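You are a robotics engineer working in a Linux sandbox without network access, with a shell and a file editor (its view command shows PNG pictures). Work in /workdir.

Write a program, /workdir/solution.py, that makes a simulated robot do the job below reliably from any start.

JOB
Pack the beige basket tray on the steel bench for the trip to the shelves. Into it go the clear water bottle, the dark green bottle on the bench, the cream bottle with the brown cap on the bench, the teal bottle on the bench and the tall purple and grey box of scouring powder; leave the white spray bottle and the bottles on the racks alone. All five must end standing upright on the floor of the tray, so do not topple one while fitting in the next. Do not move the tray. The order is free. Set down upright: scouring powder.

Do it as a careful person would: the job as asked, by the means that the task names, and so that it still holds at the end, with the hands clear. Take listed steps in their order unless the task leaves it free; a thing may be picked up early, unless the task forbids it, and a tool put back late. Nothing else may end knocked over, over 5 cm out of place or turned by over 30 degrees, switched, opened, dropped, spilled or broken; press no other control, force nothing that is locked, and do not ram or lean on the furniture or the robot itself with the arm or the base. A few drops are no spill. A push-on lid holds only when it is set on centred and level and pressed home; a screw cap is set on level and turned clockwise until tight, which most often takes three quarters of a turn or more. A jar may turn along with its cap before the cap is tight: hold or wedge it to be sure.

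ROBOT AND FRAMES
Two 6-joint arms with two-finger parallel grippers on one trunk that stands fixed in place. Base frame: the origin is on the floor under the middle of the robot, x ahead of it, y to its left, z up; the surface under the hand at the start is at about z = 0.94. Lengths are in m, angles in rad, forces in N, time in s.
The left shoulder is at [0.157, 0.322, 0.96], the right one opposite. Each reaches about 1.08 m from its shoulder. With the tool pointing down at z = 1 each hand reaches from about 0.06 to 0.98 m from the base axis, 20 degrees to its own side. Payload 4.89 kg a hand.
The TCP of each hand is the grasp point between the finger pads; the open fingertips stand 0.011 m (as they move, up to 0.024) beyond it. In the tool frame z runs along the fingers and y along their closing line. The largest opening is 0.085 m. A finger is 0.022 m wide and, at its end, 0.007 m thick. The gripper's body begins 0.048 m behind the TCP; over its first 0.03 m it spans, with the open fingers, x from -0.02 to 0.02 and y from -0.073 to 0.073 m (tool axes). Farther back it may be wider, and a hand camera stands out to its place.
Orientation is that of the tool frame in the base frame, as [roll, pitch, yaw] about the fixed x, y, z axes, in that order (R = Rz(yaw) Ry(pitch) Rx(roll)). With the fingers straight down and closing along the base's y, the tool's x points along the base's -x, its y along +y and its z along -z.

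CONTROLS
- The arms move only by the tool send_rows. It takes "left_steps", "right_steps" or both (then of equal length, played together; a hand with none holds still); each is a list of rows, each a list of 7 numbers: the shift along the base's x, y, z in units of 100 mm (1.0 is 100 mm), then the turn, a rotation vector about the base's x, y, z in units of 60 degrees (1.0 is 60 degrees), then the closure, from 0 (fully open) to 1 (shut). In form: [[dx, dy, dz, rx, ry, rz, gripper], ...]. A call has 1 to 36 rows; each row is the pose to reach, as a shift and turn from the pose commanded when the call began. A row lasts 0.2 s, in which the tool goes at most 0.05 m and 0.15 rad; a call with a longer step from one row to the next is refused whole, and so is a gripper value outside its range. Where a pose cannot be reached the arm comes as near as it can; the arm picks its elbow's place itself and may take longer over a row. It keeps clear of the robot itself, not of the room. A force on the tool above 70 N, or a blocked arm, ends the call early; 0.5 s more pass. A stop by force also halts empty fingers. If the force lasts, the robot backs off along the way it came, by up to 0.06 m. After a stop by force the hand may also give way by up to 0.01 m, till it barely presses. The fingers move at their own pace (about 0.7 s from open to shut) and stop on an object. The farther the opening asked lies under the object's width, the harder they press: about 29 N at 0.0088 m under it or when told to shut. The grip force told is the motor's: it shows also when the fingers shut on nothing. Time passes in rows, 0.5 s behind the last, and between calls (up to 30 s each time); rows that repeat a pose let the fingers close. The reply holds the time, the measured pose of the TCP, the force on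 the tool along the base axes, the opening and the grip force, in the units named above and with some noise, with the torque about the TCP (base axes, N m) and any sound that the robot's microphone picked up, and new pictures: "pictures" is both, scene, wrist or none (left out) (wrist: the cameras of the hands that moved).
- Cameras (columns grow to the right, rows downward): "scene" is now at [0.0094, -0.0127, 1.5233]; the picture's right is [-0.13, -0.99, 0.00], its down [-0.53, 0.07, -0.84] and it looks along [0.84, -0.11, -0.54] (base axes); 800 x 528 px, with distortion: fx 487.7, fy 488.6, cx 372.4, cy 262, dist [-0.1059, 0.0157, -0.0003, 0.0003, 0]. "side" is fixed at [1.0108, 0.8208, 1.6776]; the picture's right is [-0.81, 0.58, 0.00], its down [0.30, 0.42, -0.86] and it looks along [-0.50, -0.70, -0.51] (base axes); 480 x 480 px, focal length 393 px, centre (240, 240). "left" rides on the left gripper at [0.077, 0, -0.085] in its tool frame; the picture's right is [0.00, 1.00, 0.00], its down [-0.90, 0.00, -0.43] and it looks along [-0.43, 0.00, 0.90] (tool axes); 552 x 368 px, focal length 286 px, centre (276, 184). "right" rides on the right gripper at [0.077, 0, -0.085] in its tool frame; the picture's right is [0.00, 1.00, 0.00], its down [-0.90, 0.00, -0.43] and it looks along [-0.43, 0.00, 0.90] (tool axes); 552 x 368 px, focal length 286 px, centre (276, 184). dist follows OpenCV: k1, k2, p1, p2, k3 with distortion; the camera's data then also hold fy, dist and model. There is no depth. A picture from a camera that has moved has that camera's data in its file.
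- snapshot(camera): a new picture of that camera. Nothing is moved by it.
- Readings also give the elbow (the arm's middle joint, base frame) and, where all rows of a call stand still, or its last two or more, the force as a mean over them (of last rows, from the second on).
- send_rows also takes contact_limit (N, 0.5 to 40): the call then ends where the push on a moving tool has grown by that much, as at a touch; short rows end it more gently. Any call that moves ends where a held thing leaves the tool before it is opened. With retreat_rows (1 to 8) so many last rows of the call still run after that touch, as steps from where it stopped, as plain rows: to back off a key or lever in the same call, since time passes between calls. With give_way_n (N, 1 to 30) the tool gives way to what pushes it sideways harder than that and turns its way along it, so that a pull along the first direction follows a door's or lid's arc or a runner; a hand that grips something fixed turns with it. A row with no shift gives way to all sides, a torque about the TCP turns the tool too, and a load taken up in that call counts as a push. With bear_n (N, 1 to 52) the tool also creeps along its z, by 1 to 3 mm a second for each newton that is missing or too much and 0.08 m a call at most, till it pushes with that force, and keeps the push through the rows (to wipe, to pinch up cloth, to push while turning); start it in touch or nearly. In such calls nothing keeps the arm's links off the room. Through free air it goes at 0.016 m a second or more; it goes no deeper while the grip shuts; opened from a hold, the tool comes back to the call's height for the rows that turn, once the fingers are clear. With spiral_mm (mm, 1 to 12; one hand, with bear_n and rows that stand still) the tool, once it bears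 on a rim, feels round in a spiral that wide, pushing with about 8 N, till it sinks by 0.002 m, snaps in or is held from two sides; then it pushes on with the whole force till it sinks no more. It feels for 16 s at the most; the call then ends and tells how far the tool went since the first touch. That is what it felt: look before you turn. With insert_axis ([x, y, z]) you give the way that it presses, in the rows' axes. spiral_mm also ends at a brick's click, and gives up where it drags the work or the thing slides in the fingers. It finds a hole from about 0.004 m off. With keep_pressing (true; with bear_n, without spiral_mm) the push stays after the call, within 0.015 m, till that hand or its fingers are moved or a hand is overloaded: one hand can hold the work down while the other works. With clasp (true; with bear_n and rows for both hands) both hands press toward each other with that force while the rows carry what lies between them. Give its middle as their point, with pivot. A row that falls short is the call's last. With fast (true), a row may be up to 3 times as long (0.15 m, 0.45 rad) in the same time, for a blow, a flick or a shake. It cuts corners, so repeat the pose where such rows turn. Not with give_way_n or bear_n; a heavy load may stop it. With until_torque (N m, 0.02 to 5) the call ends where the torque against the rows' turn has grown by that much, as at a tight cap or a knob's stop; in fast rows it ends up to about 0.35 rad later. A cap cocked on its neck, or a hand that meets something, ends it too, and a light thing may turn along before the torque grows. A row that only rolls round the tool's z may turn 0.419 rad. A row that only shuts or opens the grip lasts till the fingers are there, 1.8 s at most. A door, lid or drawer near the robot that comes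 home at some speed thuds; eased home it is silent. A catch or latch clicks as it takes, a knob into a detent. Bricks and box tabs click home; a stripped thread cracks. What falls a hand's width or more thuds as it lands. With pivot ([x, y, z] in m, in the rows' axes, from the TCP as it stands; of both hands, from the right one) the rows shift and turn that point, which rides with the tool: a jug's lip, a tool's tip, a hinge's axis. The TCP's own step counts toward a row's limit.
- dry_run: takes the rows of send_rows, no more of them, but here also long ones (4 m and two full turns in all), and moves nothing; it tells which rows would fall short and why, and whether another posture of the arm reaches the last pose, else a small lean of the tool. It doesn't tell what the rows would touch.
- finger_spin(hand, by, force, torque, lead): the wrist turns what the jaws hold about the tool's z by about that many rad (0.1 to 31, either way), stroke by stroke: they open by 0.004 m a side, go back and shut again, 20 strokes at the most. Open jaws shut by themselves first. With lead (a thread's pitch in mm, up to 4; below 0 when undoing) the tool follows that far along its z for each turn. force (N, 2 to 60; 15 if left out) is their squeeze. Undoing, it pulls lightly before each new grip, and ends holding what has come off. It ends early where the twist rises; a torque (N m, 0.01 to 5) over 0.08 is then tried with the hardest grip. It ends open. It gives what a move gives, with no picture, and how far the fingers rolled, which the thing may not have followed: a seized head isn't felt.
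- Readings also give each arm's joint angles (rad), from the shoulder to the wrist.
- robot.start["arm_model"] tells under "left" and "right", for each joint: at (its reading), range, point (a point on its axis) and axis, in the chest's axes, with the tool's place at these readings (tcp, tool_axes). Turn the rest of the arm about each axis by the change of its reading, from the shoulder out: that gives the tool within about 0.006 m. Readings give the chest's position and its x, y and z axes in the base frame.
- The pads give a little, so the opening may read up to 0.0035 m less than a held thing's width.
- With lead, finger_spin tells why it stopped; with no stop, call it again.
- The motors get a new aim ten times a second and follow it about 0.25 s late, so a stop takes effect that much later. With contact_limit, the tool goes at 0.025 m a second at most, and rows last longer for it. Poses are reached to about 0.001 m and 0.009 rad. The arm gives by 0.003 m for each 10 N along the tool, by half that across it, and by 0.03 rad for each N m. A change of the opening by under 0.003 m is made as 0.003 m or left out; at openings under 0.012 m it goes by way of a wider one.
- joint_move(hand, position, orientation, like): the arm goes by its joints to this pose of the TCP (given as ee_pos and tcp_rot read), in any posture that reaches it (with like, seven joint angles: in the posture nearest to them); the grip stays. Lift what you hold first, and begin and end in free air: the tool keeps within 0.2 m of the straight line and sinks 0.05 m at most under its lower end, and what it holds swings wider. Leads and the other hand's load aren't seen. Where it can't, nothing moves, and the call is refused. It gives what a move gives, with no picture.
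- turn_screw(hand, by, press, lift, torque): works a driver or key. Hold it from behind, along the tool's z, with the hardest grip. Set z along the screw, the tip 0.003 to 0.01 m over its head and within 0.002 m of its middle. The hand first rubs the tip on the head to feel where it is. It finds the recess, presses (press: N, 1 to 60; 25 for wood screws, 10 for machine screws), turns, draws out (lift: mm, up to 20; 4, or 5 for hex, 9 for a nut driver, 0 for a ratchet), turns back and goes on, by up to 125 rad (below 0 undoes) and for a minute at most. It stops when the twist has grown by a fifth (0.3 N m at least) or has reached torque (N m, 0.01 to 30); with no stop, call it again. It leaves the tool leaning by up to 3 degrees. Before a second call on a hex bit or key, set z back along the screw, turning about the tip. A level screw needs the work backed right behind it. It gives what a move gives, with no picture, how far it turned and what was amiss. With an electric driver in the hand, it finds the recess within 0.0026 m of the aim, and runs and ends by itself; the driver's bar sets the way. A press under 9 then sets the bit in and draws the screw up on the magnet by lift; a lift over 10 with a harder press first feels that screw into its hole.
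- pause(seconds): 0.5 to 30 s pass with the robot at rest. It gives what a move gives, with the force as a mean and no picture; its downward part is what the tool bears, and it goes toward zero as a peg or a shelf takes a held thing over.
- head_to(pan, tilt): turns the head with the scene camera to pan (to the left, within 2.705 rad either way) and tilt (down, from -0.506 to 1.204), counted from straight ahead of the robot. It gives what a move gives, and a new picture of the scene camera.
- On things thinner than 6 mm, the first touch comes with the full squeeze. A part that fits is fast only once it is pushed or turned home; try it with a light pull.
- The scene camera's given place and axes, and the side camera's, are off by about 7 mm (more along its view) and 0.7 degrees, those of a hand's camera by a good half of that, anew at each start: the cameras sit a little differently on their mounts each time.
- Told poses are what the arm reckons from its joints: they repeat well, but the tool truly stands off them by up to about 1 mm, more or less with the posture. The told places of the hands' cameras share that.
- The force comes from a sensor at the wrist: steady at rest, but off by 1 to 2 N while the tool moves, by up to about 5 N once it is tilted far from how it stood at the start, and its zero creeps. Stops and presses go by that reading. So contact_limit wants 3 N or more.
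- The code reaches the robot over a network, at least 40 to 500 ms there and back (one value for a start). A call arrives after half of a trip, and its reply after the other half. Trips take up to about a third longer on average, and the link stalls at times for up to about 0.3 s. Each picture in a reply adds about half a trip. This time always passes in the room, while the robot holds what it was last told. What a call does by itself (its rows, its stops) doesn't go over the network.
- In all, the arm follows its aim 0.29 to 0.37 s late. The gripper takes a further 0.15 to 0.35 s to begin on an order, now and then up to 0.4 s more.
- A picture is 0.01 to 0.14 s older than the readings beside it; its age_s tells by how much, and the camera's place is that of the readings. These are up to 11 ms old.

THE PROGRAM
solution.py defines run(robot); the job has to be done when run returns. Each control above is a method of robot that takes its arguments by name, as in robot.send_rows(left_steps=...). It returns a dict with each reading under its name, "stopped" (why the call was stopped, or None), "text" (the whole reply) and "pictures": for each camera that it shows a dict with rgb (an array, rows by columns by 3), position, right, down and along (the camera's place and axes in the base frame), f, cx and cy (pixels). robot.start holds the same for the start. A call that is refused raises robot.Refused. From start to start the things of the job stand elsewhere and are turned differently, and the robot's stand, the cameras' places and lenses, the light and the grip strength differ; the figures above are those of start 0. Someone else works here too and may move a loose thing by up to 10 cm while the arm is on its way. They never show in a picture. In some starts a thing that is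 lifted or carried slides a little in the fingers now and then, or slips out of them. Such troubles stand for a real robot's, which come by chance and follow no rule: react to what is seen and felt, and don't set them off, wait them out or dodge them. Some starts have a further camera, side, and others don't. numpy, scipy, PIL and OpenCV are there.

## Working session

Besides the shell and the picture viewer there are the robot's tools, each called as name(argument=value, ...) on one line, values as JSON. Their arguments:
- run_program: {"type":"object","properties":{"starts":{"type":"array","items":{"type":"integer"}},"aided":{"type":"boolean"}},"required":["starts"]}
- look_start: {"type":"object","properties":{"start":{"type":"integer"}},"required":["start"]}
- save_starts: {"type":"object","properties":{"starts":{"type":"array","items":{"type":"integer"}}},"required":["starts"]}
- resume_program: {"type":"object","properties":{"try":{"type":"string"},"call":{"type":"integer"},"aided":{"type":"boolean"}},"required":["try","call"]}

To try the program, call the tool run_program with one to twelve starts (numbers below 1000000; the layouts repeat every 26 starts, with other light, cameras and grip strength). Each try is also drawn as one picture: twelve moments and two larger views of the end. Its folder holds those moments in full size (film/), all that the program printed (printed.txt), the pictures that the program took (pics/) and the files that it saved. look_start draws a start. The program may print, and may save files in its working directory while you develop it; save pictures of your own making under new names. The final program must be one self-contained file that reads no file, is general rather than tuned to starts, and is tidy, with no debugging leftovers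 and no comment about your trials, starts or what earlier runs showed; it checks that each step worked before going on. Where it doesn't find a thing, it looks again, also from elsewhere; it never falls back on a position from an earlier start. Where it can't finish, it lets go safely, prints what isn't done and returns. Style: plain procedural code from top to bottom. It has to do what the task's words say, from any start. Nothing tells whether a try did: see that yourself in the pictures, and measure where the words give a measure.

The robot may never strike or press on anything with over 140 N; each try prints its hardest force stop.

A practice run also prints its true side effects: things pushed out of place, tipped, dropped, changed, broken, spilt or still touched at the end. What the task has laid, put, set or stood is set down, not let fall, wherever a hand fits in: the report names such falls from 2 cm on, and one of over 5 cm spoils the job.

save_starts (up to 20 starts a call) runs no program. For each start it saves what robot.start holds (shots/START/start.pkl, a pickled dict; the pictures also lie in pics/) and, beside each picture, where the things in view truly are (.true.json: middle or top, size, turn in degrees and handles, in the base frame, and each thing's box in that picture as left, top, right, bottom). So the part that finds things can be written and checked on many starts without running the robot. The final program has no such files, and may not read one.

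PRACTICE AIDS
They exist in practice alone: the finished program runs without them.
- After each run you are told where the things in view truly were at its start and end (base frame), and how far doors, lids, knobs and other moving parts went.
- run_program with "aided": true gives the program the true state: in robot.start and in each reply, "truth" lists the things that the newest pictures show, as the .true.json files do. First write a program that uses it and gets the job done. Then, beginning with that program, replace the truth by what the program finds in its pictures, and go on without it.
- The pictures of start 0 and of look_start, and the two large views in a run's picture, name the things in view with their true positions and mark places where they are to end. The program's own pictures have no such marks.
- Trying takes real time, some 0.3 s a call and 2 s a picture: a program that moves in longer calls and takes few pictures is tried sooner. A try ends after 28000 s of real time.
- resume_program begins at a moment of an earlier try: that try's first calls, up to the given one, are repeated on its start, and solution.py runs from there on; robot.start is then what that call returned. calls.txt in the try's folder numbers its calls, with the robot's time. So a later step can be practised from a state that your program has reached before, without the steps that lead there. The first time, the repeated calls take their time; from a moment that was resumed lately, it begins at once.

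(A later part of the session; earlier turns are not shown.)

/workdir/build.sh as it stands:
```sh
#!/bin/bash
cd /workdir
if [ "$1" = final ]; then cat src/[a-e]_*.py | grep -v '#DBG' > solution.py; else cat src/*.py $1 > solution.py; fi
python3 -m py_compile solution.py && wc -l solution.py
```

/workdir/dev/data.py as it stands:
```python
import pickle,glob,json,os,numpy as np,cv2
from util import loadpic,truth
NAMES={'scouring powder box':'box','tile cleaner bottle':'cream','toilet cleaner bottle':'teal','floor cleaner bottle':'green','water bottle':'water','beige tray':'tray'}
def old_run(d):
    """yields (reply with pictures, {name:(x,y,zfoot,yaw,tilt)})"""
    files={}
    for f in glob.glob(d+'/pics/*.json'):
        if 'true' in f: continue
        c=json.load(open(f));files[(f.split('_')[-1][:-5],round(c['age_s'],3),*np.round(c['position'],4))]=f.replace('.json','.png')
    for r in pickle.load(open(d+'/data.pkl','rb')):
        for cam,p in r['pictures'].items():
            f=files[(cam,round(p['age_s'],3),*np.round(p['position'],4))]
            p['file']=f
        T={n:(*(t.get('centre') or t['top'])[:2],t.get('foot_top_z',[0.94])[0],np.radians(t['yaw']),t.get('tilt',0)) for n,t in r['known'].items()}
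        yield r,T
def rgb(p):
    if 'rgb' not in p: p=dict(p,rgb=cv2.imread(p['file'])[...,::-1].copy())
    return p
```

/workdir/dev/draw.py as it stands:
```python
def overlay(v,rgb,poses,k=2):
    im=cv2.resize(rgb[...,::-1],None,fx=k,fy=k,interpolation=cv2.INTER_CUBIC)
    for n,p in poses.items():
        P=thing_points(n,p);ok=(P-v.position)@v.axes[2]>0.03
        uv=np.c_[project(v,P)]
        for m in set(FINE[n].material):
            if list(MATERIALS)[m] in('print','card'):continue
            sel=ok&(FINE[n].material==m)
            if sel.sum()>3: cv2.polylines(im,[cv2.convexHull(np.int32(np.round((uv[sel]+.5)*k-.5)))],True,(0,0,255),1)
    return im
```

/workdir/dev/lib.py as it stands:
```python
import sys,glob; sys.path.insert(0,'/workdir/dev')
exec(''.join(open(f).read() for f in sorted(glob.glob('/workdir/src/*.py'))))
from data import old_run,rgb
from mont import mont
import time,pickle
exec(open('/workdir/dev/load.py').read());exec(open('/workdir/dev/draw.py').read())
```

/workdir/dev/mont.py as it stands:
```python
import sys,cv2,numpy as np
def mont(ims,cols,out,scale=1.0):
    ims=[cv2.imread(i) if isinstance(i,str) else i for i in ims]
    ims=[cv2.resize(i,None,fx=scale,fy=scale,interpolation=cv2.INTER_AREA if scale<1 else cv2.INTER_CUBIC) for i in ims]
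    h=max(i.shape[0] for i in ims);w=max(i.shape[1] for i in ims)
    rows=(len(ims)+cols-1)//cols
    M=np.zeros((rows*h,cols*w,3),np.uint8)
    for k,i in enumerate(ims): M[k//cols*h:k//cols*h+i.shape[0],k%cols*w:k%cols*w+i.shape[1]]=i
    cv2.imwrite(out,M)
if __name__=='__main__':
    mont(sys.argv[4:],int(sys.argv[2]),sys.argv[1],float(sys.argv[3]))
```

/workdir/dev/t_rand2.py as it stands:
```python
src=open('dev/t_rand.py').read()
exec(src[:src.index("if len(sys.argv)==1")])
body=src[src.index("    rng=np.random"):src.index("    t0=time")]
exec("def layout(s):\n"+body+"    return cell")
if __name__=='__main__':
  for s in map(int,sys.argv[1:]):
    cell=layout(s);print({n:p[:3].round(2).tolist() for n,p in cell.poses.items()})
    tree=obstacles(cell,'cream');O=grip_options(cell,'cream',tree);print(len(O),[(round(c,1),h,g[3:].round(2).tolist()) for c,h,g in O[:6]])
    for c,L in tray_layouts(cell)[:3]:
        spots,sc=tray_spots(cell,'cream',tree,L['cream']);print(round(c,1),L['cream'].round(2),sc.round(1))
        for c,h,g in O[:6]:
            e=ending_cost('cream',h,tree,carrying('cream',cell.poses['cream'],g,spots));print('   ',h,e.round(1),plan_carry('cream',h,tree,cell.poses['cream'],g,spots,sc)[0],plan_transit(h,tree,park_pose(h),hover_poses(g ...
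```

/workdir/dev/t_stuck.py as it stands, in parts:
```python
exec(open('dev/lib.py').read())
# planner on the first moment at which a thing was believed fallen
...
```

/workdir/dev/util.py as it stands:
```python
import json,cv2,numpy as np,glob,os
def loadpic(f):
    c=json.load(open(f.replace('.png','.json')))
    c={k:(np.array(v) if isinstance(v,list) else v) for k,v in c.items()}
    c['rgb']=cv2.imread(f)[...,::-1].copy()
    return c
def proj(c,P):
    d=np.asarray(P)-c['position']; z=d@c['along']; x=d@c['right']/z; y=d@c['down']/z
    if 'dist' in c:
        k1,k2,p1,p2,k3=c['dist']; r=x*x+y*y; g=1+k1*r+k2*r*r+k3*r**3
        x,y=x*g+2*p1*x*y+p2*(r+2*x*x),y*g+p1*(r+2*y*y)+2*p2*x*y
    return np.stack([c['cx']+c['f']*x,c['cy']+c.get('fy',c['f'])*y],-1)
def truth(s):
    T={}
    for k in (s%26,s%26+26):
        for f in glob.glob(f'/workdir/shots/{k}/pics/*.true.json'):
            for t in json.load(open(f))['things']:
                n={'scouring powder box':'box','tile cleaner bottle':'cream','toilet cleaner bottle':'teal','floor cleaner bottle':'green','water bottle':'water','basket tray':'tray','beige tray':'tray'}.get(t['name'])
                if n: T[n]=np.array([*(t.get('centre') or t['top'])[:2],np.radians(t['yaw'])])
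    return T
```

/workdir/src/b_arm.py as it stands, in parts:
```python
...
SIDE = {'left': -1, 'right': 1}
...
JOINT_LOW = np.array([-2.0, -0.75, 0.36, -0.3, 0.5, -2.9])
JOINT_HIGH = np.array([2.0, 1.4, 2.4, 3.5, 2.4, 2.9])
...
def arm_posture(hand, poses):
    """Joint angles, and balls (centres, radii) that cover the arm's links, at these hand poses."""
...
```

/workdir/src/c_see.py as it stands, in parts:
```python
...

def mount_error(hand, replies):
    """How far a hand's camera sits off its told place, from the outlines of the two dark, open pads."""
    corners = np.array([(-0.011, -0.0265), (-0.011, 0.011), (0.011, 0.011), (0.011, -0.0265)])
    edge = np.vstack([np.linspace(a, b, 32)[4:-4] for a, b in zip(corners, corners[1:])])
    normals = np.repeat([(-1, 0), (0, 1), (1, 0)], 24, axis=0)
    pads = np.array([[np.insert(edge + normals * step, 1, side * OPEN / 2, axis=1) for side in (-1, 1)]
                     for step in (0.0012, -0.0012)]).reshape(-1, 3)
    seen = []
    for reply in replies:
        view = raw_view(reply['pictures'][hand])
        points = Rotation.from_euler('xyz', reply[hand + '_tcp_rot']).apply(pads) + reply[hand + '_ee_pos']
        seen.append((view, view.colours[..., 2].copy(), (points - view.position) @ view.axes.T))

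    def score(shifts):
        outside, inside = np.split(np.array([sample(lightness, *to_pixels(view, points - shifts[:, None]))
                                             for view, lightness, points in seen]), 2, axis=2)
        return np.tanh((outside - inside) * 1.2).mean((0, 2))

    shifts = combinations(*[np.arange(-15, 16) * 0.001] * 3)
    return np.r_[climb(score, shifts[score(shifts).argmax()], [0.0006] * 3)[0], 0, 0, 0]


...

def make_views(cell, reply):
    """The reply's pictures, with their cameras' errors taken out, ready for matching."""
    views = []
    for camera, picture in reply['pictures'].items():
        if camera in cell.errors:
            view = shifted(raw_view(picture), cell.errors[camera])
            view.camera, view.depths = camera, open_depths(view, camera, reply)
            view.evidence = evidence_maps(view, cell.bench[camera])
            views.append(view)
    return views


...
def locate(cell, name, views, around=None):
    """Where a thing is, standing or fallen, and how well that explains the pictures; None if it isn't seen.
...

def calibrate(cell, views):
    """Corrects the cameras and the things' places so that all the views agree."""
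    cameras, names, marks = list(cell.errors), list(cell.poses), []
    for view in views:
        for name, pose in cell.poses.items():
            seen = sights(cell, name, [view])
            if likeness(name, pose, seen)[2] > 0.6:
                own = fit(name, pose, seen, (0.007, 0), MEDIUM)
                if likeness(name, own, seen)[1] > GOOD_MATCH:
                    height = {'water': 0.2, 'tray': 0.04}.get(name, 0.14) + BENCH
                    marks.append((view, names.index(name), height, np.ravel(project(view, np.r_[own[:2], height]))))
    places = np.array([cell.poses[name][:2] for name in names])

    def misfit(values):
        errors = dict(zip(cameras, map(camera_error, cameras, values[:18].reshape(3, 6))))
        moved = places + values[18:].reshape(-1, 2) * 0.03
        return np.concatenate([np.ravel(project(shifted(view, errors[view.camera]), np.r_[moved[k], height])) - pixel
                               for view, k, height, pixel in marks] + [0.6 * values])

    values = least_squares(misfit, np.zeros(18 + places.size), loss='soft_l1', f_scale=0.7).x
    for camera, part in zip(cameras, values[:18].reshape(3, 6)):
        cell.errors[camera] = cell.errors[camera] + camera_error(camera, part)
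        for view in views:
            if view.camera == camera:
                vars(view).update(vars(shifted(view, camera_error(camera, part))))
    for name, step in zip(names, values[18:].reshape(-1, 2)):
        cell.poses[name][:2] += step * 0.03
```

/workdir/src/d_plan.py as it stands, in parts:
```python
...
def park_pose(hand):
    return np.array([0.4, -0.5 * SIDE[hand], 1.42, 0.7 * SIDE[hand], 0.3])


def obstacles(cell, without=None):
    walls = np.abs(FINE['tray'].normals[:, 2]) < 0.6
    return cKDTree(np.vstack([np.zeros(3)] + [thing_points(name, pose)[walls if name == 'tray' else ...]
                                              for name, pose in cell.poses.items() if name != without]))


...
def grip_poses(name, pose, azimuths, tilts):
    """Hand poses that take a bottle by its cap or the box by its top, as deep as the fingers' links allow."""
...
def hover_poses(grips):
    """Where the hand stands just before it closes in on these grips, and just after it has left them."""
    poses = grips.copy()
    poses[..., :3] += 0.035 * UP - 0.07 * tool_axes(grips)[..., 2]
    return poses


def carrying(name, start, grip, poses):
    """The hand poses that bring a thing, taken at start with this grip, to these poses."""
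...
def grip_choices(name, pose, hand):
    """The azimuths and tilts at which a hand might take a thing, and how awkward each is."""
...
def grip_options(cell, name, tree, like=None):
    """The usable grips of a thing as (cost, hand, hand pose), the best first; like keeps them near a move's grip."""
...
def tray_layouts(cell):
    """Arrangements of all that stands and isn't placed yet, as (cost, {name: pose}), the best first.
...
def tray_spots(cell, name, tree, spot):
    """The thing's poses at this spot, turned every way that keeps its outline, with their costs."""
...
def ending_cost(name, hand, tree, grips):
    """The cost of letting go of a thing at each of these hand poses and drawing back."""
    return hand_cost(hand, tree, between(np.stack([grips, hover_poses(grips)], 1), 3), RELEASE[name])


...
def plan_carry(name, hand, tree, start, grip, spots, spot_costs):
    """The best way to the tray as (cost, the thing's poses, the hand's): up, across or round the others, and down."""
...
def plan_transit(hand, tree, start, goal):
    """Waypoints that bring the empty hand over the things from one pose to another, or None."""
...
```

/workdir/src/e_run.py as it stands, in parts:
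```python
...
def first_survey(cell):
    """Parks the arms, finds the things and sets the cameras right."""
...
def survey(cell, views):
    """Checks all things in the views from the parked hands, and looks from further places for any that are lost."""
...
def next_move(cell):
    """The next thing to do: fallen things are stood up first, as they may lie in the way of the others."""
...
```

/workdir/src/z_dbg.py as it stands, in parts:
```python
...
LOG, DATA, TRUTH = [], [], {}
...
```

```bash
cd /workdir && export OMP_NUM_THREADS=1 OPENBLAS_NUM_THREADS=1 && cat > dev/t_rand3.py <<'E'
import sys
args=sys.argv[1:];sys.argv=sys.argv[:1]
exec(open('dev/t_rand2.py').read().split("if __name__")[0])
for a in args:
    s,name=a.split(':')
    cell=layout(int(s));print({n:p[:3].round(2).tolist() for n,p in cell.poses.items()})
    tree=obstacles(cell,name);O=grip_options(cell,name,tree);print(len(O),[(round(c,1),h,g[3:].round(2).tolist()) for c,h,g in O[:10]])
    if not O:
        for hand in SIDE:
            az,ti,c=grip_choices(name,cell.poses[name],hand);G=grip_poses(name,cell.poses[name],az,ti)
            for dz in (0,0.105):
                J=arm_posture(hand,G+(0,0,dz,0,0))[0];ok=((J>JOINT_LOW)&(J<JOINT_HIGH)).all(1);print(hand,dz,ok.sum(),G[ok][:,3:].round(2).tolist()[:8],J[:,2].max())
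    for c,L in tray_layouts(cell)[:2]:
        spots,sc=tray_spots(cell,name,tree,L[name]);print(round(c,1),L[name].round(2),sc.round(1))
        for c,h,g in O[:8]:
            e=ending_cost(name,h,tree,carrying(name,cell.poses[name],g,spots));print('   ',h,e.round(1),plan_carry(name,h,tree,cell.poses[name],g,spots,sc)[0],plan_transit(h,tree,park_pose(h),hover_poses(g)) is not None)
E
python3 dev/t_rand3.py 99:cream 44:box
```

```text
{'tray': [0.63, 0.0, 3.58], 'cream': [1.0, 0.03, 3.98], 'box': [0.65, 0.35, 3.27], 'teal': [0.75, -0.21, 1.72], 'green': [0.51, -0.45, 1.89], 'water': [0.52, 0.5, 2.65]}
2 [(np.float64(3.2), 'left', [-0.14, 1.2]), (np.float64(5.8), 'left', [-0.14, 1.3])]
6.8 [0.74 0.01 1.95] [0.5 0.5 0.5 0.5 0.5 0.5 0.5]
    left [inf inf inf inf inf inf inf] inf True
    left [inf inf inf inf inf inf inf] inf True
7.2 [ 0.74 -0.   -0.7 ] [0.9 0.9 0.9 0.9 0.9 0.9 0.9]
    left [inf inf inf inf inf inf inf] inf True
    left [inf inf inf inf inf inf inf] inf True
{'tray': [0.76, -0.13, 6.0], 'cream': [0.92, 0.18, 2.88], 'box': [0.94, 0.47, 5.01], 'teal': [0.47, -0.27, 6.31], 'green': [0.59, -0.51, 1.27], 'water': [0.7, 0.14, 3.82]}
7 [(np.float64(2.2), 'left', [0.3, 0.5]), (np.float64(2.4), 'left', [0.3, 0.6]), (np.float64(2.8), 'left', [0.3, 0.7]), (np.float64(3.2), 'left', [0.3, 0.8]), (np.float64(3.6), 'left', [0.3, 0.9]), (np.float64(4.0), 'left', [0.3, 1.0]), (np.float64(4.4), 'left', [0.3, 1.1])]
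12.9 [ 0.86 -0.11  1.3 ] [0.5 0.5 0.6 0.6 0.5 0.5 0.6]
    left [inf inf inf inf inf inf inf] inf True
    left [inf inf inf inf inf inf inf] inf True
    left [inf inf inf  0. inf inf inf] inf True
    left [inf inf inf 0.8 inf inf inf] 4.7118586644257014 True
    left [inf inf inf inf inf inf inf] inf True
    left [inf inf inf inf inf inf inf] inf True
    left [inf inf inf inf inf inf inf] inf True
13.0 [ 0.87 -0.11  1.3 ] [0.6 0.6 0.6 0.6 0.6 0.6 0.6]
    left [inf inf inf inf inf inf inf] inf True
    left [inf inf inf inf inf inf inf] inf True
    left [inf inf inf  0. inf inf inf] inf True
    left [inf inf inf 0.8 inf inf inf] 4.6571368070957595 True
    left [inf inf inf inf inf inf inf] inf True
    left [inf inf inf inf inf inf inf] inf True
    left [inf inf inf inf inf inf inf] inf True
```

```bash
cd /workdir && ./build.sh
```

```text
1180 solution.py
```

run_program(starts=[200,201,202,203,204,205,206,207,208,209,210,211])

```text
start 200: the program ran to its end; ended at 260 s after 106 calls; force stops 0; side effects: none; picture: runs/018_start200/film.png
truly, at the start (base frame, m): scouring powder box middle [0.619, 0.227, 1.04], turned -105.0 degrees; beige tray top [0.489, -0.059, 0.943], turned 95.0 degrees; tile cleaner bottle middle [0.785, -0.139, 1.051], turned -120.0 degrees; toilet cleaner bottle middle [0.91, -0.514, 1.051], turned 20.0 degrees; floor cleaner bottle middle [0.477, -0.349, 1.051], turned 30.0 degrees; water bottle middle [0.483, 0.36, 1.046], turned 42.0 degrees; bottle cap middle [0.477, -0.349, 1.156], turned 30.0 degrees; lid middle [0.483, 0.36, 1.15], turned 42.0 degrees; bottle cap middle [0.785, -0.139, 1.156], turned -120.0 degrees; basket tray middle [0.489, -0.059, 0.978], turned 95.0 degrees
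truly, at the end (base frame, m): scouring powder box middle [0.542, 0.035, 1.043], turned -177.0 degrees; beige tray top [0.489, -0.059, 0.943], turned 95.0 degrees; tile cleaner bottle middle [0.539, -0.067, 1.054], turned 174.0 degrees; toilet cleaner bottle middle [0.553, -0.162, 1.054], turned 2.0 degrees; floor cleaner bottle middle [0.427, -0.157, 1.054], turned 90.0 degrees; water bottle middle [0.417, 0.026, 1.049], turned 42.0 degrees; bottle cap middle [0.427, -0.157, 1.159], turned 90.0 degrees
truly, parts that move: price checker switch turns from 8 (shut) to -8 (open) degrees: 8 at the start, 8 to 8 on the way, 8 at the end; print key slides from 0 (shut) to 3 (open) mm: -0 at the start, -0 to -0 on the way, -0 at the end; printer switch turns from 8 (shut) to -8 (open) degrees: 8 at the start, 8 to 8 on the way, 8 at the end; top drawer unit drawer slides from 0 (shut) to 465 (open) mm: 0 at the start, 0 to 0 on the way, 0 at the end; printer lid turns from 0 (shut) to 100 (open) degrees: -0 at the start, -0 to -0 on the way, -0 at the end
All five things stand upright in the tray.
cpu 72s moves 5 slips 0 NUDGED:green

start 201: the program did not end by itself; ended at 10 s after 6 calls; force stops 0; side effects: none; picture: runs/018_start201/film.png
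truly, at the start (base frame, m): scouring powder box middle [0.605, 0.477, 1.04], turned -171.0 degrees; beige tray top [0.591, 0.019, 0.943], turned -167.0 degrees; tile cleaner bottle middle [0.885, -0.133, 1.051], turned -39.0 degrees; toilet cleaner bottle middle [0.468, -0.275, 1.051], turned 112.0 degrees; floor cleaner bottle middle [0.661, -0.447, 1.051], turned 167.0 degrees; water bottle middle [0.521, 0.286, 1.046], turned -28.0 degrees; lid middle [0.521, 0.286, 1.15], turned -28.0 degrees; bottle cap middle [0.468, -0.275, 1.156], turned 112.0 degrees; basket tray middle [0.591, 0.019, 0.978], turned -167.0 degrees; bottle cap middle [0.661, -0.447, 1.156], turned 167.0 degrees
truly, at the end (base frame, m): scouring powder box middle [0.605, 0.477, 1.04], turned -171.0 degrees; beige tray top [0.591, 0.019, 0.943], turned -167.0 degrees; tile cleaner bottle middle [0.885, -0.133, 1.051], turned -39.0 degrees; toilet cleaner bottle middle [0.468, -0.275, 1.051], turned 112.0 degrees; floor cleaner bottle middle [0.661, -0.447, 1.051], turned 167.0 degrees; water bottle middle [0.521, 0.286, 1.046], turned -28.0 degrees; bottle cap middle [0.468, -0.275, 1.156], turned 112.0 degrees; lid middle [0.521, 0.286, 1.15], turned -28.0 degrees; bottle cap middle [0.661, -0.447, 1.156], turned 167.0 degrees

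start 202: the program ran to its end; ended at 424 s after 144 calls; force stops 0; side effects: spare floor cleaner tipped; spare floor cleaner on the floor; spare floor cleaner/cap on the floor; spare floor cleaner was dropped, not set down; picture: runs/018_start202/film.png
truly, at the start (base frame, m): scouring powder box middle [0.577, 0.327, 1.04], turned 57.0 degrees; beige tray top [0.586, 0.055, 0.943], turned 5.0 degrees; tile cleaner bottle middle [0.916, -0.056, 1.051], turned 52.0 degrees; toilet cleaner bottle middle [0.767, -0.271, 1.051], turned -53.0 degrees; floor cleaner bottle middle [0.46, -0.513, 1.051], turned -35.0 degrees; water bottle middle [0.442, 0.38, 1.046], turned -168.0 degrees; lid middle [0.442, 0.38, 1.15], turned -168.0 degrees; bottle cap middle [0.767, -0.271, 1.156], turned -53.0 degrees; bottle cap middle [0.46, -0.513, 1.156], turned -35.0 degrees; basket tray middle [0.586, 0.055, 0.978], turned 5.0 degrees; bottle cap middle [0.916, -0.056, 1.156], turned 52.0 degrees
truly, at the end (base frame, m): scouring powder box middle [0.61, 0.117, 1.043], turned 87.0 degrees; beige tray top [0.586, 0.055, 0.943], turned 5.0 degrees; tile cleaner bottle middle [0.693, 0.016, 1.054], turned 95.0 degrees; toilet cleaner bottle middle [0.585, 0.0, 1.054], turned -55.0 degrees; floor cleaner bottle middle [0.169, -0.58, 0.023], turned 108.0 degrees; water bottle middle [0.486, 0.113, 1.049], turned -170.0 degrees
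truly, parts that move: price checker switch turns from 8 (shut) to -8 (open) degrees: 8 at the start, 8 to 8 on the way, 8 at the end; print key slides from 0 (shut) to 3 (open) mm: -0 at the start, -0 to -0 on the way, -0 at the end; printer switch turns from 8 (shut) to -8 (open) degrees: 8 at the start, 8 to 8 on the way, 8 at the end; printer lid turns from 0 (shut) to 100 (open) degrees: -0 at the start, -0 to -0 on the way, -0 at the end; top drawer unit drawer slides from 0 (shut) to 465 (open) mm: 0 at the start, 0 to 0 on the way, 0 at the end
Not standing in the tray: green
cpu 221s moves 6 slips 2 FOUND:teal

start 203: the program ran to its end; ended at 278 s after 112 calls; force stops 0; side effects: none; picture: runs/018_start203/film.png
truly, at the start (base frame, m): scouring powder box middle [0.741, 0.319, 1.04], turned -119.0 degrees; beige tray top [0.602, -0.15, 0.943], turned -76.0 degrees; tile cleaner bottle middle [0.897, 0.04, 1.051], turned -36.0 degrees; toilet cleaner bottle middle [0.856, -0.383, 1.051], turned 151.0 degrees; floor cleaner bottle middle [0.444, -0.445, 1.051], turned 110.0 degrees; water bottle middle [0.568, 0.22, 1.046], turned 99.0 degrees; bottle cap middle [0.444, -0.445, 1.156], turned 110.0 degrees; basket tray middle [0.602, -0.15, 0.978], turned -76.0 degrees; bottle cap middle [0.856, -0.383, 1.156], turned 151.0 degrees; lid middle [0.568, 0.22, 1.15], turned 99.0 degrees
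truly, at the end (base frame, m): scouring powder box middle [0.637, -0.049, 1.043], turned -167.0 degrees; beige tray top [0.602, -0.15, 0.943], turned -76.0 degrees; tile cleaner bottle middle [0.679, -0.168, 1.054], turned -69.0 degrees; toilet cleaner bottle middle [0.614, -0.257, 1.054], turned -168.0 degrees; floor cleaner bottle middle [0.532, -0.185, 1.054], turned 90.0 degrees; water bottle middle [0.511, -0.068, 1.049], turned 95.0 degrees; bottle cap middle [0.614, -0.257, 1.159], turned -168.0 degrees; bottle cap middle [0.533, -0.185, 1.159], turned 90.0 degrees
truly, parts that move: price checker switch turns from 8 (shut) to -8 (open) degrees: 8 at the start, 8 to 8 on the way, 8 at the end; print key slides from 0 (shut) to 3 (open) mm: -0 at the start, -0 to -0 on the way, -0 at the end; kitchen scale tare button slides from 0 (shut) to 2 (open) mm: -0 at the start, -0 to -0 on the way, -0 at the end; top drawer unit drawer slides from 0 (shut) to 465 (open) mm: 0 at the start, 0 to 0 on the way, 0 at the end; printer switch turns from 8 (shut) to -8 (open) degrees: 8 at the start, 8 to 8 on the way, 8 at the end; printer lid turns from 0 (shut) to 100 (open) degrees: -0 at the start, -0 to -0 on the way, -0 at the end
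All five things stand upright in the tray.
cpu 83s moves 5 slips 0 NUDGED:cream

start 204: the program ran to its end; ended at 286 s after 109 calls; force stops 0; side effects: none; picture: runs/018_start204/film.png
truly, at the start (base frame, m): scouring powder box middle [0.877, 0.283, 1.04], turned -85.0 degrees; beige tray top [0.606, 0.006, 0.943], turned 7.0 degrees; tile cleaner bottle middle [0.952, 0.051, 1.051], turned 180.0 degrees; toilet cleaner bottle middle [0.812, -0.499, 1.051], turned -64.0 degrees; floor cleaner bottle middle [0.666, -0.488, 1.051], turned -62.0 degrees; water bottle middle [0.737, 0.365, 1.046], turned -60.0 degrees; bottle cap middle [0.666, -0.488, 1.156], turned -62.0 degrees; basket tray middle [0.606, 0.006, 0.978], turned 7.0 degrees; bottle cap middle [0.812, -0.499, 1.156], turned -64.0 degrees
truly, at the end (base frame, m): scouring powder box middle [0.664, 0.073, 1.043], turned -78.0 degrees; beige tray top [0.606, 0.006, 0.943], turned 7.0 degrees; tile cleaner bottle middle [0.719, -0.031, 1.054], turned 108.0 degrees; toilet cleaner bottle middle [0.614, -0.047, 1.054], turned -67.0 degrees; floor cleaner bottle middle [0.509, -0.064, 1.054], turned -75.0 degrees; water bottle middle [0.505, 0.059, 1.049], turned -62.0 degrees
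truly, parts that move: price checker switch turns from 8 (shut) to -8 (open) degrees: 8 at the start, 8 to 8 on the way, 8 at the end; print key slides from 0 (shut) to 3 (open) mm: -0 at the start, -0 to -0 on the way, -0 at the end; printer switch turns from 8 (shut) to -8 (open) degrees: 8 at the start, 8 to 8 on the way, 8 at the end; kitchen scale tare button slides from 0 (shut) to 2 (open) mm: -0 at the start, -0 to -0 on the way, -0 at the end; top drawer unit drawer slides from 0 (shut) to 465 (open) mm: 0 at the start, 0 to 0 on the way, 0 at the end
All five things stand upright in the tray.
cpu 78s moves 5 slips 0

start 205: the program ran to its end; ended at 297 s after 106 calls; force stops 0; side effects: none; picture: runs/018_start205/film.png
truly, at the start (base frame, m): scouring powder box middle [0.91, 0.406, 1.04], turned -27.0 degrees; beige tray top [0.541, 0.106, 0.943], turned 63.0 degrees; tile cleaner bottle middle [0.861, -0.115, 1.051], turned -5.0 degrees; toilet cleaner bottle middle [0.651, -0.248, 1.051], turned -170.0 degrees; floor cleaner bottle middle [0.515, -0.437, 1.051], turned 20.0 degrees; water bottle middle [0.42, 0.487, 1.046], turned 31.0 degrees; bottle cap middle [0.651, -0.248, 1.156], turned -170.0 degrees; lid middle [0.42, 0.487, 1.15], turned 31.0 degrees; bottle cap middle [0.515, -0.437, 1.156], turned 20.0 degrees; bottle cap middle [0.861, -0.115, 1.156], turned -5.0 degrees; basket tray middle [0.541, 0.106, 0.978], turned 63.0 degrees
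truly, at the end (base frame, m): scouring powder box middle [0.636, 0.161, 1.043], turned -119.0 degrees; beige tray top [0.541, 0.106, 0.943], turned 63.0 degrees; tile cleaner bottle middle [0.554, 0.086, 1.054], turned -30.0 degrees; toilet cleaner bottle middle [0.544, -0.001, 1.054], turned 134.0 degrees; floor cleaner bottle middle [0.436, 0.067, 1.054], turned 73.0 degrees; water bottle middle [0.527, 0.219, 1.049], turned 28.0 degrees; lid middle [0.527, 0.22, 1.153], turned 28.0 degrees
truly, parts that move: printer switch turns from 8 (shut) to -8 (open) degrees: 8 at the start, 8 to 8 on the way, 8 at the end; print key slides from 0 (shut) to 3 (open) mm: -0 at the start, -0 to -0 on the way, -0 at the end; printer lid turns from 0 (shut) to 100 (open) degrees: -0 at the start, -0 to -0 on the way, -0 at the end; price checker switch turns from 8 (shut) to -8 (open) degrees: 8 at the start, 8 to 8 on the way, 8 at the end; kitchen scale tare button slides from 0 (shut) to 2 (open) mm: -0 at the start, -0 to -0 on the way, -0 at the end
All five things stand upright in the tray.
cpu 77s moves 5 slips 0 NUDGED:teal NUDGED:green

start 206: the program did not end by itself; ended at 8 s after 6 calls; force stops 0; side effects: none; picture: runs/018_start206/film.png
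truly, at the start (base frame, m): scouring powder box middle [0.659, 0.314, 1.04], turned 131.0 degrees; beige tray top [0.616, 0.02, 0.943], turned -70.0 degrees; tile cleaner bottle middle [0.949, 0.001, 1.051], turned -170.0 degrees; toilet cleaner bottle middle [0.889, -0.404, 1.051], turned 63.0 degrees; floor cleaner bottle middle [0.617, -0.359, 1.051], turned 81.0 degrees; water bottle middle [0.556, 0.503, 1.046], turned -146.0 degrees; lid middle [0.556, 0.503, 1.15], turned -146.0 degrees; basket tray middle [0.616, 0.02, 0.978], turned -70.0 degrees; bottle cap middle [0.617, -0.359, 1.156], turned 81.0 degrees
truly, at the end (base frame, m): scouring powder box middle [0.659, 0.314, 1.04], turned 131.0 degrees; beige tray top [0.616, 0.02, 0.943], turned -70.0 degrees; tile cleaner bottle middle [0.949, 0.001, 1.051], turned -170.0 degrees; toilet cleaner bottle middle [0.889, -0.404, 1.051], turned 63.0 degrees; floor cleaner bottle middle [0.617, -0.359, 1.051], turned 81.0 degrees; water bottle middle [0.556, 0.503, 1.046], turned -146.0 degrees; lid middle [0.556, 0.503, 1.15], turned -146.0 degrees; bottle cap middle [0.617, -0.359, 1.156], turned 81.0 degrees

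start 207: the program ran to its end; ended at 277 s after 109 calls; force stops 0; side effects: none; picture: runs/018_start207/film.png
truly, at the start (base frame, m): scouring powder box middle [0.766, 0.321, 1.04], turned -134.0 degrees; beige tray top [0.605, 0.027, 0.943], turned -73.0 degrees; tile cleaner bottle middle [0.939, 0.039, 1.051], turned -72.0 degrees; toilet cleaner bottle middle [0.545, -0.483, 1.051], turned -39.0 degrees; floor cleaner bottle middle [0.421, -0.37, 1.051], turned 54.0 degrees; water bottle middle [0.58, 0.345, 1.046], turned 180.0 degrees; bottle cap middle [0.421, -0.37, 1.156], turned 54.0 degrees; lid middle [0.58, 0.345, 1.15], turned 179.0 degrees; bottle cap middle [0.545, -0.483, 1.156], turned -39.0 degrees
truly, at the end (base frame, m): scouring powder box middle [0.636, 0.132, 1.043], turned -162.0 degrees; beige tray top [0.605, 0.027, 0.943], turned -73.0 degrees; tile cleaner bottle middle [0.658, 0.029, 1.054], turned -167.0 degrees; toilet cleaner bottle middle [0.549, -0.035, 1.054], turned -66.0 degrees; floor cleaner bottle middle [0.683, -0.057, 1.054], turned 15.0 degrees; water bottle middle [0.51, 0.103, 1.049], turned 176.0 degrees
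truly, parts that move: price checker switch turns from 8 (shut) to -8 (open) degrees: 8 at the start, 8 to 8 on the way, 8 at the end; print key slides from 0 (shut) to 3 (open) mm: -0 at the start, -0 to -0 on the way, -0 at the end; printer switch turns from 8 (shut) to -8 (open) degrees: 8 at the start, 8 to 8 on the way, 8 at the end; kitchen scale tare button slides from 0 (shut) to 2 (open) mm: -0 at the start, -0 to -0 on the way, -0 at the end; top drawer unit drawer slides from 0 (shut) to 465 (open) mm: 0 at the start, 0 to 0 on the way, 0 at the end
All five things stand upright in the tray.
cpu 81s moves 5 slips 0 NUDGED:green

start 208: the program ran to its end; ended at 260 s after 112 calls; force stops 0; side effects: none; picture: runs/018_start208/film.png
truly, at the start (base frame, m): scouring powder box middle [0.866, 0.297, 1.04], turned 0.0 degrees; beige tray top [0.744, -0.136, 0.943], turned 51.0 degrees; tile cleaner bottle middle [0.829, 0.18, 1.051], turned 173.0 degrees; toilet cleaner bottle middle [0.77, -0.48, 1.051], turned 158.0 degrees; floor cleaner bottle middle [0.559, -0.566, 1.051], turned -171.0 degrees; water bottle middle [0.473, 0.282, 1.046], turned 2.0 degrees; bottle cap middle [0.559, -0.566, 1.156], turned -171.0 degrees; lid middle [0.473, 0.282, 1.15], turned 2.0 degrees; bottle cap middle [0.77, -0.48, 1.156], turned 158.0 degrees; basket tray middle [0.744, -0.136, 0.978], turned 51.0 degrees
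truly, at the end (base frame, m): scouring powder box middle [0.749, -0.025, 1.043], turned -39.0 degrees; beige tray top [0.744, -0.136, 0.943], turned 51.0 degrees; tile cleaner bottle middle [0.847, -0.083, 1.054], turned 152.0 degrees; toilet cleaner bottle middle [0.792, -0.18, 1.054], turned -100.0 degrees; floor cleaner bottle middle [0.712, -0.247, 1.054], turned 141.0 degrees; water bottle middle [0.661, -0.137, 1.049], turned -24.0 degrees
truly, parts that move: price checker switch turns from 8 (shut) to -8 (open) degrees: 8 at the start, 8 to 8 on the way, 8 at the end; print key slides from 0 (shut) to 3 (open) mm: -0 at the start, -0 to -0 on the way, -0 at the end; printer switch turns from 8 (shut) to -8 (open) degrees: 8 at the start, 8 to 8 on the way, 8 at the end; printer lid turns from 0 (shut) to 100 (open) degrees: -0 at the start, -0 to -0 on the way, -0 at the end; kitchen scale tare button slides from 0 (shut) to 2 (open) mm: -0 at the start, -0 to -0 on the way, -0 at the end; top drawer unit drawer slides from 0 (shut) to 465 (open) mm: 0 at the start, 0 to 0 on the way, 0 at the end
All five things stand upright in the tray.
cpu 77s moves 5 slips 0 NUDGED:cream

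start 209: the program ran to its end; ended at 294 s after 106 calls; force stops 0; side effects: none; picture: runs/018_start209/film.png
truly, at the start (base frame, m): scouring powder box middle [0.74, 0.391, 1.04], turned -65.0 degrees; beige tray top [0.541, -0.099, 0.943], turned -49.0 degrees; tile cleaner bottle middle [0.933, 0.081, 1.051], turned 82.0 degrees; toilet cleaner bottle middle [0.915, -0.434, 1.051], turned -109.0 degrees; floor cleaner bottle middle [0.498, -0.427, 1.051], turned -135.0 degrees; water bottle middle [0.47, 0.336, 1.046], turned -127.0 degrees; bottle cap middle [0.498, -0.427, 1.156], turned -135.0 degrees; lid middle [0.47, 0.336, 1.15], turned -127.0 degrees; basket tray middle [0.541, -0.099, 0.978], turned -49.0 degrees
truly, at the end (base frame, m): scouring powder box middle [0.549, -0.02, 1.043], turned -51.0 degrees; beige tray top [0.541, -0.099, 0.943], turned -49.0 degrees; tile cleaner bottle middle [0.652, -0.11, 1.054], turned 136.0 degrees; toilet cleaner bottle middle [0.588, -0.199, 1.054], turned -128.0 degrees; floor cleaner bottle middle [0.497, -0.15, 1.054], turned -95.0 degrees; water bottle middle [0.425, -0.069, 1.049], turned -131.0 degrees; bottle cap middle [0.588, -0.199, 1.159], turned -128.0 degrees; bottle cap middle [0.497, -0.15, 1.159], turned -95.0 degrees
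truly, parts that move: price checker switch turns from 8 (shut) to -8 (open) degrees: 8 at the start, 8 to 8 on the way, 8 at the end; kitchen scale tare button slides from 0 (shut) to 2 (open) mm: -0 at the start, -0 to -0 on the way, -0 at the end; print key slides from 0 (shut) to 3 (open) mm: -0 at the start, -0 to -0 on the way, -0 at the end; top drawer unit drawer slides from 0 (shut) to 465 (open) mm: 0 at the start, 0 to 0 on the way, 0 at the end; printer switch turns from 8 (shut) to -8 (open) degrees: 8 at the start, 8 to 8 on the way, 8 at the end; printer lid turns from 0 (shut) to 100 (open) degrees: -0 at the start, -0 to -0 on the way, -0 at the end
All five things stand upright in the tray.
cpu 83s moves 5 slips 0

start 210: the program ran to its end; ended at 419 s after 151 calls; force stops 0; side effects: scouring powder tipped; picture: runs/018_start210/film.png
truly, at the start (base frame, m): scouring powder box middle [0.831, 0.303, 1.04], turned -114.0 degrees; beige tray top [0.601, 0.0, 0.943], turned -107.0 degrees; tile cleaner bottle middle [0.876, -0.159, 1.051], turned 26.0 degrees; toilet cleaner bottle middle [0.793, -0.357, 1.051], turned -100.0 degrees; floor cleaner bottle middle [0.591, -0.279, 1.051], turned 102.0 degrees; water bottle middle [0.565, 0.36, 1.046], turned -129.0 degrees; bottle cap middle [0.591, -0.279, 1.156], turned 102.0 degrees; lid middle [0.565, 0.36, 1.15], turned -129.0 degrees; basket tray middle [0.601, 0.0, 0.978], turned -107.0 degrees; bottle cap middle [0.793, -0.357, 1.156], turned -100.0 degrees; bottle cap middle [0.876, -0.159, 1.156], turned 26.0 degrees
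truly, at the end (base frame, m): scouring powder box middle [0.689, 0.07, 1.043], turned 70.0 degrees; beige tray top [0.601, 0.0, 0.943], turned -107.0 degrees; tile cleaner bottle middle [0.638, -0.02, 1.054], turned -25.0 degrees; toilet cleaner bottle middle [0.627, -0.114, 1.054], turned -36.0 degrees; floor cleaner bottle middle [0.507, -0.064, 1.054], turned 99.0 degrees; water bottle middle [0.569, 0.108, 1.049], turned -132.0 degrees
truly, parts that move: print key slides from 0 (shut) to 3 (open) mm: -0 at the start, -0 to -0 on the way, -0 at the end; printer switch turns from 8 (shut) to -8 (open) degrees: 8 at the start, 8 to 8 on the way, 8 at the end; price checker switch turns from 8 (shut) to -8 (open) degrees: 8 at the start, 8 to 8 on the way, 8 at the end; printer lid turns from 0 (shut) to 100 (open) degrees: -0 at the start, -0 to -0 on the way, -0 at the end; kitchen scale tare button slides from 0 (shut) to 2 (open) mm: -0 at the start, -0 to -0 on the way, -0 at the end; top drawer unit drawer slides from 0 (shut) to 465 (open) mm: 0 at the start, 0 to 0 on the way, 0 at the end; second drawer unit drawer slides from 0 (shut) to 465 (open) mm: 0 at the start, 0 to 0 on the way, 0 at the end
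All five things stand upright in the tray.
cpu 117s moves 8 slips 2 FOUND:cream FOUND:box

start 211: the program ran to its end; ended at 270 s after 106 calls; force stops 0; side effects: none; picture: runs/018_start211/film.png
truly, at the start (base frame, m): scouring powder box middle [0.573, 0.295, 1.04], turned -69.0 degrees; beige tray top [0.65, -0.05, 0.943], turned -90.0 degrees; tile cleaner bottle middle [0.876, -0.189, 1.051], turned 180.0 degrees; toilet cleaner bottle middle [0.902, -0.422, 1.051], turned -144.0 degrees; floor cleaner bottle middle [0.726, -0.321, 1.051], turned 91.0 degrees; water bottle middle [0.462, 0.218, 1.046], turned 162.0 degrees; lid middle [0.462, 0.218, 1.15], turned 162.0 degrees; bottle cap middle [0.726, -0.321, 1.156], turned 91.0 degrees; basket tray middle [0.65, -0.05, 0.978], turned -90.0 degrees
truly, at the end (base frame, m): scouring powder box middle [0.716, 0.04, 1.043], turned -91.0 degrees; beige tray top [0.65, -0.05, 0.943], turned -90.0 degrees; tile cleaner bottle middle [0.73, -0.09, 1.054], turned -88.0 degrees; toilet cleaner bottle middle [0.658, -0.133, 1.054], turned -59.0 degrees; floor cleaner bottle middle [0.573, -0.148, 1.054], turned 108.0 degrees; water bottle middle [0.589, 0.042, 1.049], turned 158.0 degrees
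truly, parts that move: print key slides from 0 (shut) to 3 (open) mm: -0 at the start, -0 to -0 on the way, -0 at the end; printer switch turns from 8 (shut) to -8 (open) degrees: 8 at the start, 8 to 8 on the way, 8 at the end; price checker switch turns from 8 (shut) to -8 (open) degrees: 8 at the start, 8 to 8 on the way, 8 at the end; printer lid turns from 0 (shut) to 100 (open) degrees: -0 at the start, -0 to -0 on the way, -0 at the end; top drawer unit drawer slides from 0 (shut) to 465 (open) mm: 0 at the start, 0 to 0 on the way, 0 at the end
All five things stand upright in the tray.
cpu 91s moves 5 slips 0
```

```bash
cd /workdir && for s in 201 206; do ls runs/018_start$s runs/018_start$s/pics; cat runs/018_start$s/printed.txt; cat runs/018_start$s/calls.txt; done; free -m; dmesg 2>/dev/null | tail -5; for s in 202 210; do echo "== $s"; grep "^MOVE\|handled\|DROP\|FOUND\|MOVED\|LOST\|left the tool" runs/018_start$s/log.txt | cut -c1-140; done
```

```text
runs/018_start201:
calls.txt
film
film.png
pics
printed.txt
solution.py

runs/018_start201/pics:
000_left.json
000_left.png
000_right.json
000_right.png
000_scene.json
000_scene.png
000_side.json
000_side.png
004_scene.json
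004_scene.png
005_scene.json
005_scene.png
006_left.json
006_left.png
007_right.json
007_right.png
1 3.7 s send_rows
2 7.3 s send_rows
3 8.7 s head_to
4 9.1 s snapshot
5 9.5 s snapshot
6 10.0 s snapshot
runs/018_start206:
calls.txt
film
film.png
pics
printed.txt
solution.py

runs/018_start206/pics:
000_left.json
000_left.png
000_right.json
000_right.png
000_scene.json
000_scene.png
000_side.json
000_side.png
004_scene.json
004_scene.png
005_scene.json
005_scene.png
006_left.json
006_left.png
007_right.json
007_right.png
1 3.3 s send_rows
2 6.6 s send_rows
3 7.7 s head_to
4 7.8 s snapshot
5 8.0 s snapshot
6 8.1 s snapshot
               total        used        free      shared  buff/cache   available
Mem:            3984         367        3547          13         296        3617
Swap:              0           0           0
== 202
MOVE cream right c2.6 [ 0.908 -0.058  1.163  0.403  0.8  ] [0.693 0.016 1.683 0.    0.    0.003] 0.8
  handled cream True
MOVE box left c1.2 [ 0.576  0.325  1.107 -0.606  0.   ] [0.612 0.116 1.513 0.    0.    0.003] 0.0
  handled box True
MOVE teal right c1.3 [ 0.763 -0.271  1.165  0.209  0.3  ] [ 0.585 -0.002  2.162  0.     0.     0.003] 0.3
    t=154.9 right n=13 [ 0.765 -0.272  1.264] [ 0  0 -6  1  0] w=0.0 F=[-0.4, 0.7, -0.3] STOP stopped in row 12 (right hand): the held thing
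  handled teal False
   FOUND teal [ 0.767 -0.271  2.253  0.     0.     0.   ]
MOVE teal right c1.3 [ 0.765 -0.272  1.165  0.208  0.3  ] [ 0.585 -0.002  2.168  0.     0.     0.003] 0.3
  handled teal True
MOVE green right c2.0 [ 0.458 -0.513  1.165  0.272  0.2  ] [ 0.485 -0.011  1.753  0.     0.     0.003] 0.2
    t=235.7 right n=13 [ 0.458 -0.513  1.256] [  0   0 -14  -3  -3] w=0.0 F=[-0.7, 0.3, -0.1] STOP stopped in row 11 (right hand): the held 
  handled green False
MOVE water left c0.8 [0.438 0.378 1.156 0.141 0.3  ] [0.487 0.111 0.821 0.    0.    0.003] 0.3
  handled water True
== 210
MOVE cream right c1.8 [ 0.872 -0.163  1.164  0.307  0.6  ] [ 0.641 -0.022 -0.402  0.     0.     0.003] 0.6
    t=59.8 right n=13 [ 0.873 -0.162  1.243] [  0   0 -26  -3   4] w=0.0 F=[0.0, -1.4, -1.7] STOP stopped in row 10 (right hand): the held t
  handled cream False
   FOUND cream [ 0.874 -0.16   0.473  0.     0.     0.   ]
MOVE cream right c1.8 [ 0.87  -0.161  1.164  0.309  0.5  ] [ 0.641 -0.021 -0.408  0.     0.     0.003] 0.5
  handled cream True
MOVE box left c3.0 [ 0.832  0.303  1.114 -0.43   0.2  ] [ 0.688  0.07  -0.344  0.     0.     0.003] 0.2
    t=158.5 left n=21 [0.809 0.25  1.22 ] [ 120  179    1 1266    4] w=0.0 F=[0.0, -0.5, 0.7] STOP stopped in row 5 (left hand): the held th
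  handled box False
   FOUND box [0.889 0.407 4.213 1.568 4.209 0.   ]
MOVE box left c13.8 [0.854 0.344 0.987 1.068 0.48 ] [0.774 0.322 5.563 0.    5.559 0.   ] -1.09
  handled box True
MOVE box left c2.8 [ 0.774  0.319  1.107 -1.115  0.   ] [0.688 0.07  4.368 0.    5.139 0.003] 0.0
  handled box True
MOVE teal right c1.9 [ 0.79  -0.358  1.165 -0.418  0.3  ] [ 0.627 -0.115  2.537  0.     0.     0.003] 0.3
  handled teal True
MOVE green right c1.4 [ 0.588 -0.282  1.165  0.256  0.3  ] [ 0.509 -0.066  1.723  0.     0.     0.003] 0.3
  handled green True
MOVE water left c0.8 [ 0.564  0.361  1.156 -0.117  0.3  ] [0.57  0.108 0.171 0.    0.    0.003] 0.3
  handled water True
```

```bash
cd /workdir && export OMP_NUM_THREADS=1 OPENBLAS_NUM_THREADS=1 && cat > dev/t_mem.py <<'E'
exec(open('dev/lib.py').read())
import resource,json
from util import loadpic
def peak(w): print(w,resource.getrusage(0).ru_maxrss//1024,'MB',f'{time.process_time():.1f}s',flush=True)
peak('import')
d=sys.argv[1]+'/pics/'
def reply(files):
    r={'pictures':{c:loadpic(d+f'{k}_{c}.png') for c,k in files.items()}}
    for h in SIDE:
        p=r['pictures'][h];Rc=np.array([p['right'],p['down'],p['along']]).T
        Rt=Rc@np.array([[0,1,0],[-.9,0,-.43],[-.43,0,.9]]);R=Rotation.from_matrix(Rt)
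        r[h+'_tcp_rot']=R.as_euler('xyz');r[h+'_ee_pos']=p['position']-R.apply([.077,0,-.085]);r[h+'_width']=.085
    return r
start=reply(dict(scene='000',left='000',right='000'));parked=reply(dict(scene='005',left='006',right='007'))
go=lambda *a,**k:True
pictures=lambda *a:parked
for f in ('mount_error','make_views','search','calibrate'):
    def w(f=f,g=globals()[f]):
        def h(*a,**k):
            r=g(*a,**k);peak(f);return r
        return h
    globals()[f]=w()
cell=SimpleNamespace(robot=SimpleNamespace(start=start,head_to=lambda **k:0),reply=start,poses={},held=None,placed=set(),lost=set(),last_seen={},failures=[])
v=first_survey(cell);survey(cell,v);peak('survey');print(LOG[-3:]);next_move(cell);peak('plan')
locate(cell,'teal',v);peak('locate')
E
python3 dev/t_mem.py runs/018_start201; python3 dev/t_mem.py runs/018_start206 | tail -4
```

```text
import 124 MB 1.4s
mount_error 803 MB 3.7s
mount_error 804 MB 5.3s
make_views 804 MB 5.6s
search 804 MB 7.9s
search 804 MB 9.2s
search 804 MB 9.9s
search 804 MB 11.2s
search 804 MB 12.3s
search 804 MB 13.0s
make_views 804 MB 13.4s
calibrate 804 MB 15.7s
survey 804 MB 21.0s
['    shown water q0.88/1.00 top 0.97', "errors {'scene': [0.3, -5.0, 8.8, -8.7, 1.3, -6.5], 'left': [0.3, -0.9, 5.2, 0.5, 3.0, -4.8], 'right': [0.7, 4.2, 0.7, 0.1, 3.1, 3.9]}", "  look ['scene', 'left', 'right'] tray q0.53/1.00 cream q0.63/1.00 box q0.80/1.00 teal q0.79/1.00 green q0.69/1.00 water q0.66/1.00"]
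plan 804 MB 24.6s
search 804 MB 25.9s
search 804 MB 34.8s
locate 804 MB 35.6s
plan 804 MB 29.9s
search 804 MB 31.7s
search 804 MB 43.9s
locate 804 MB 44.7s
```

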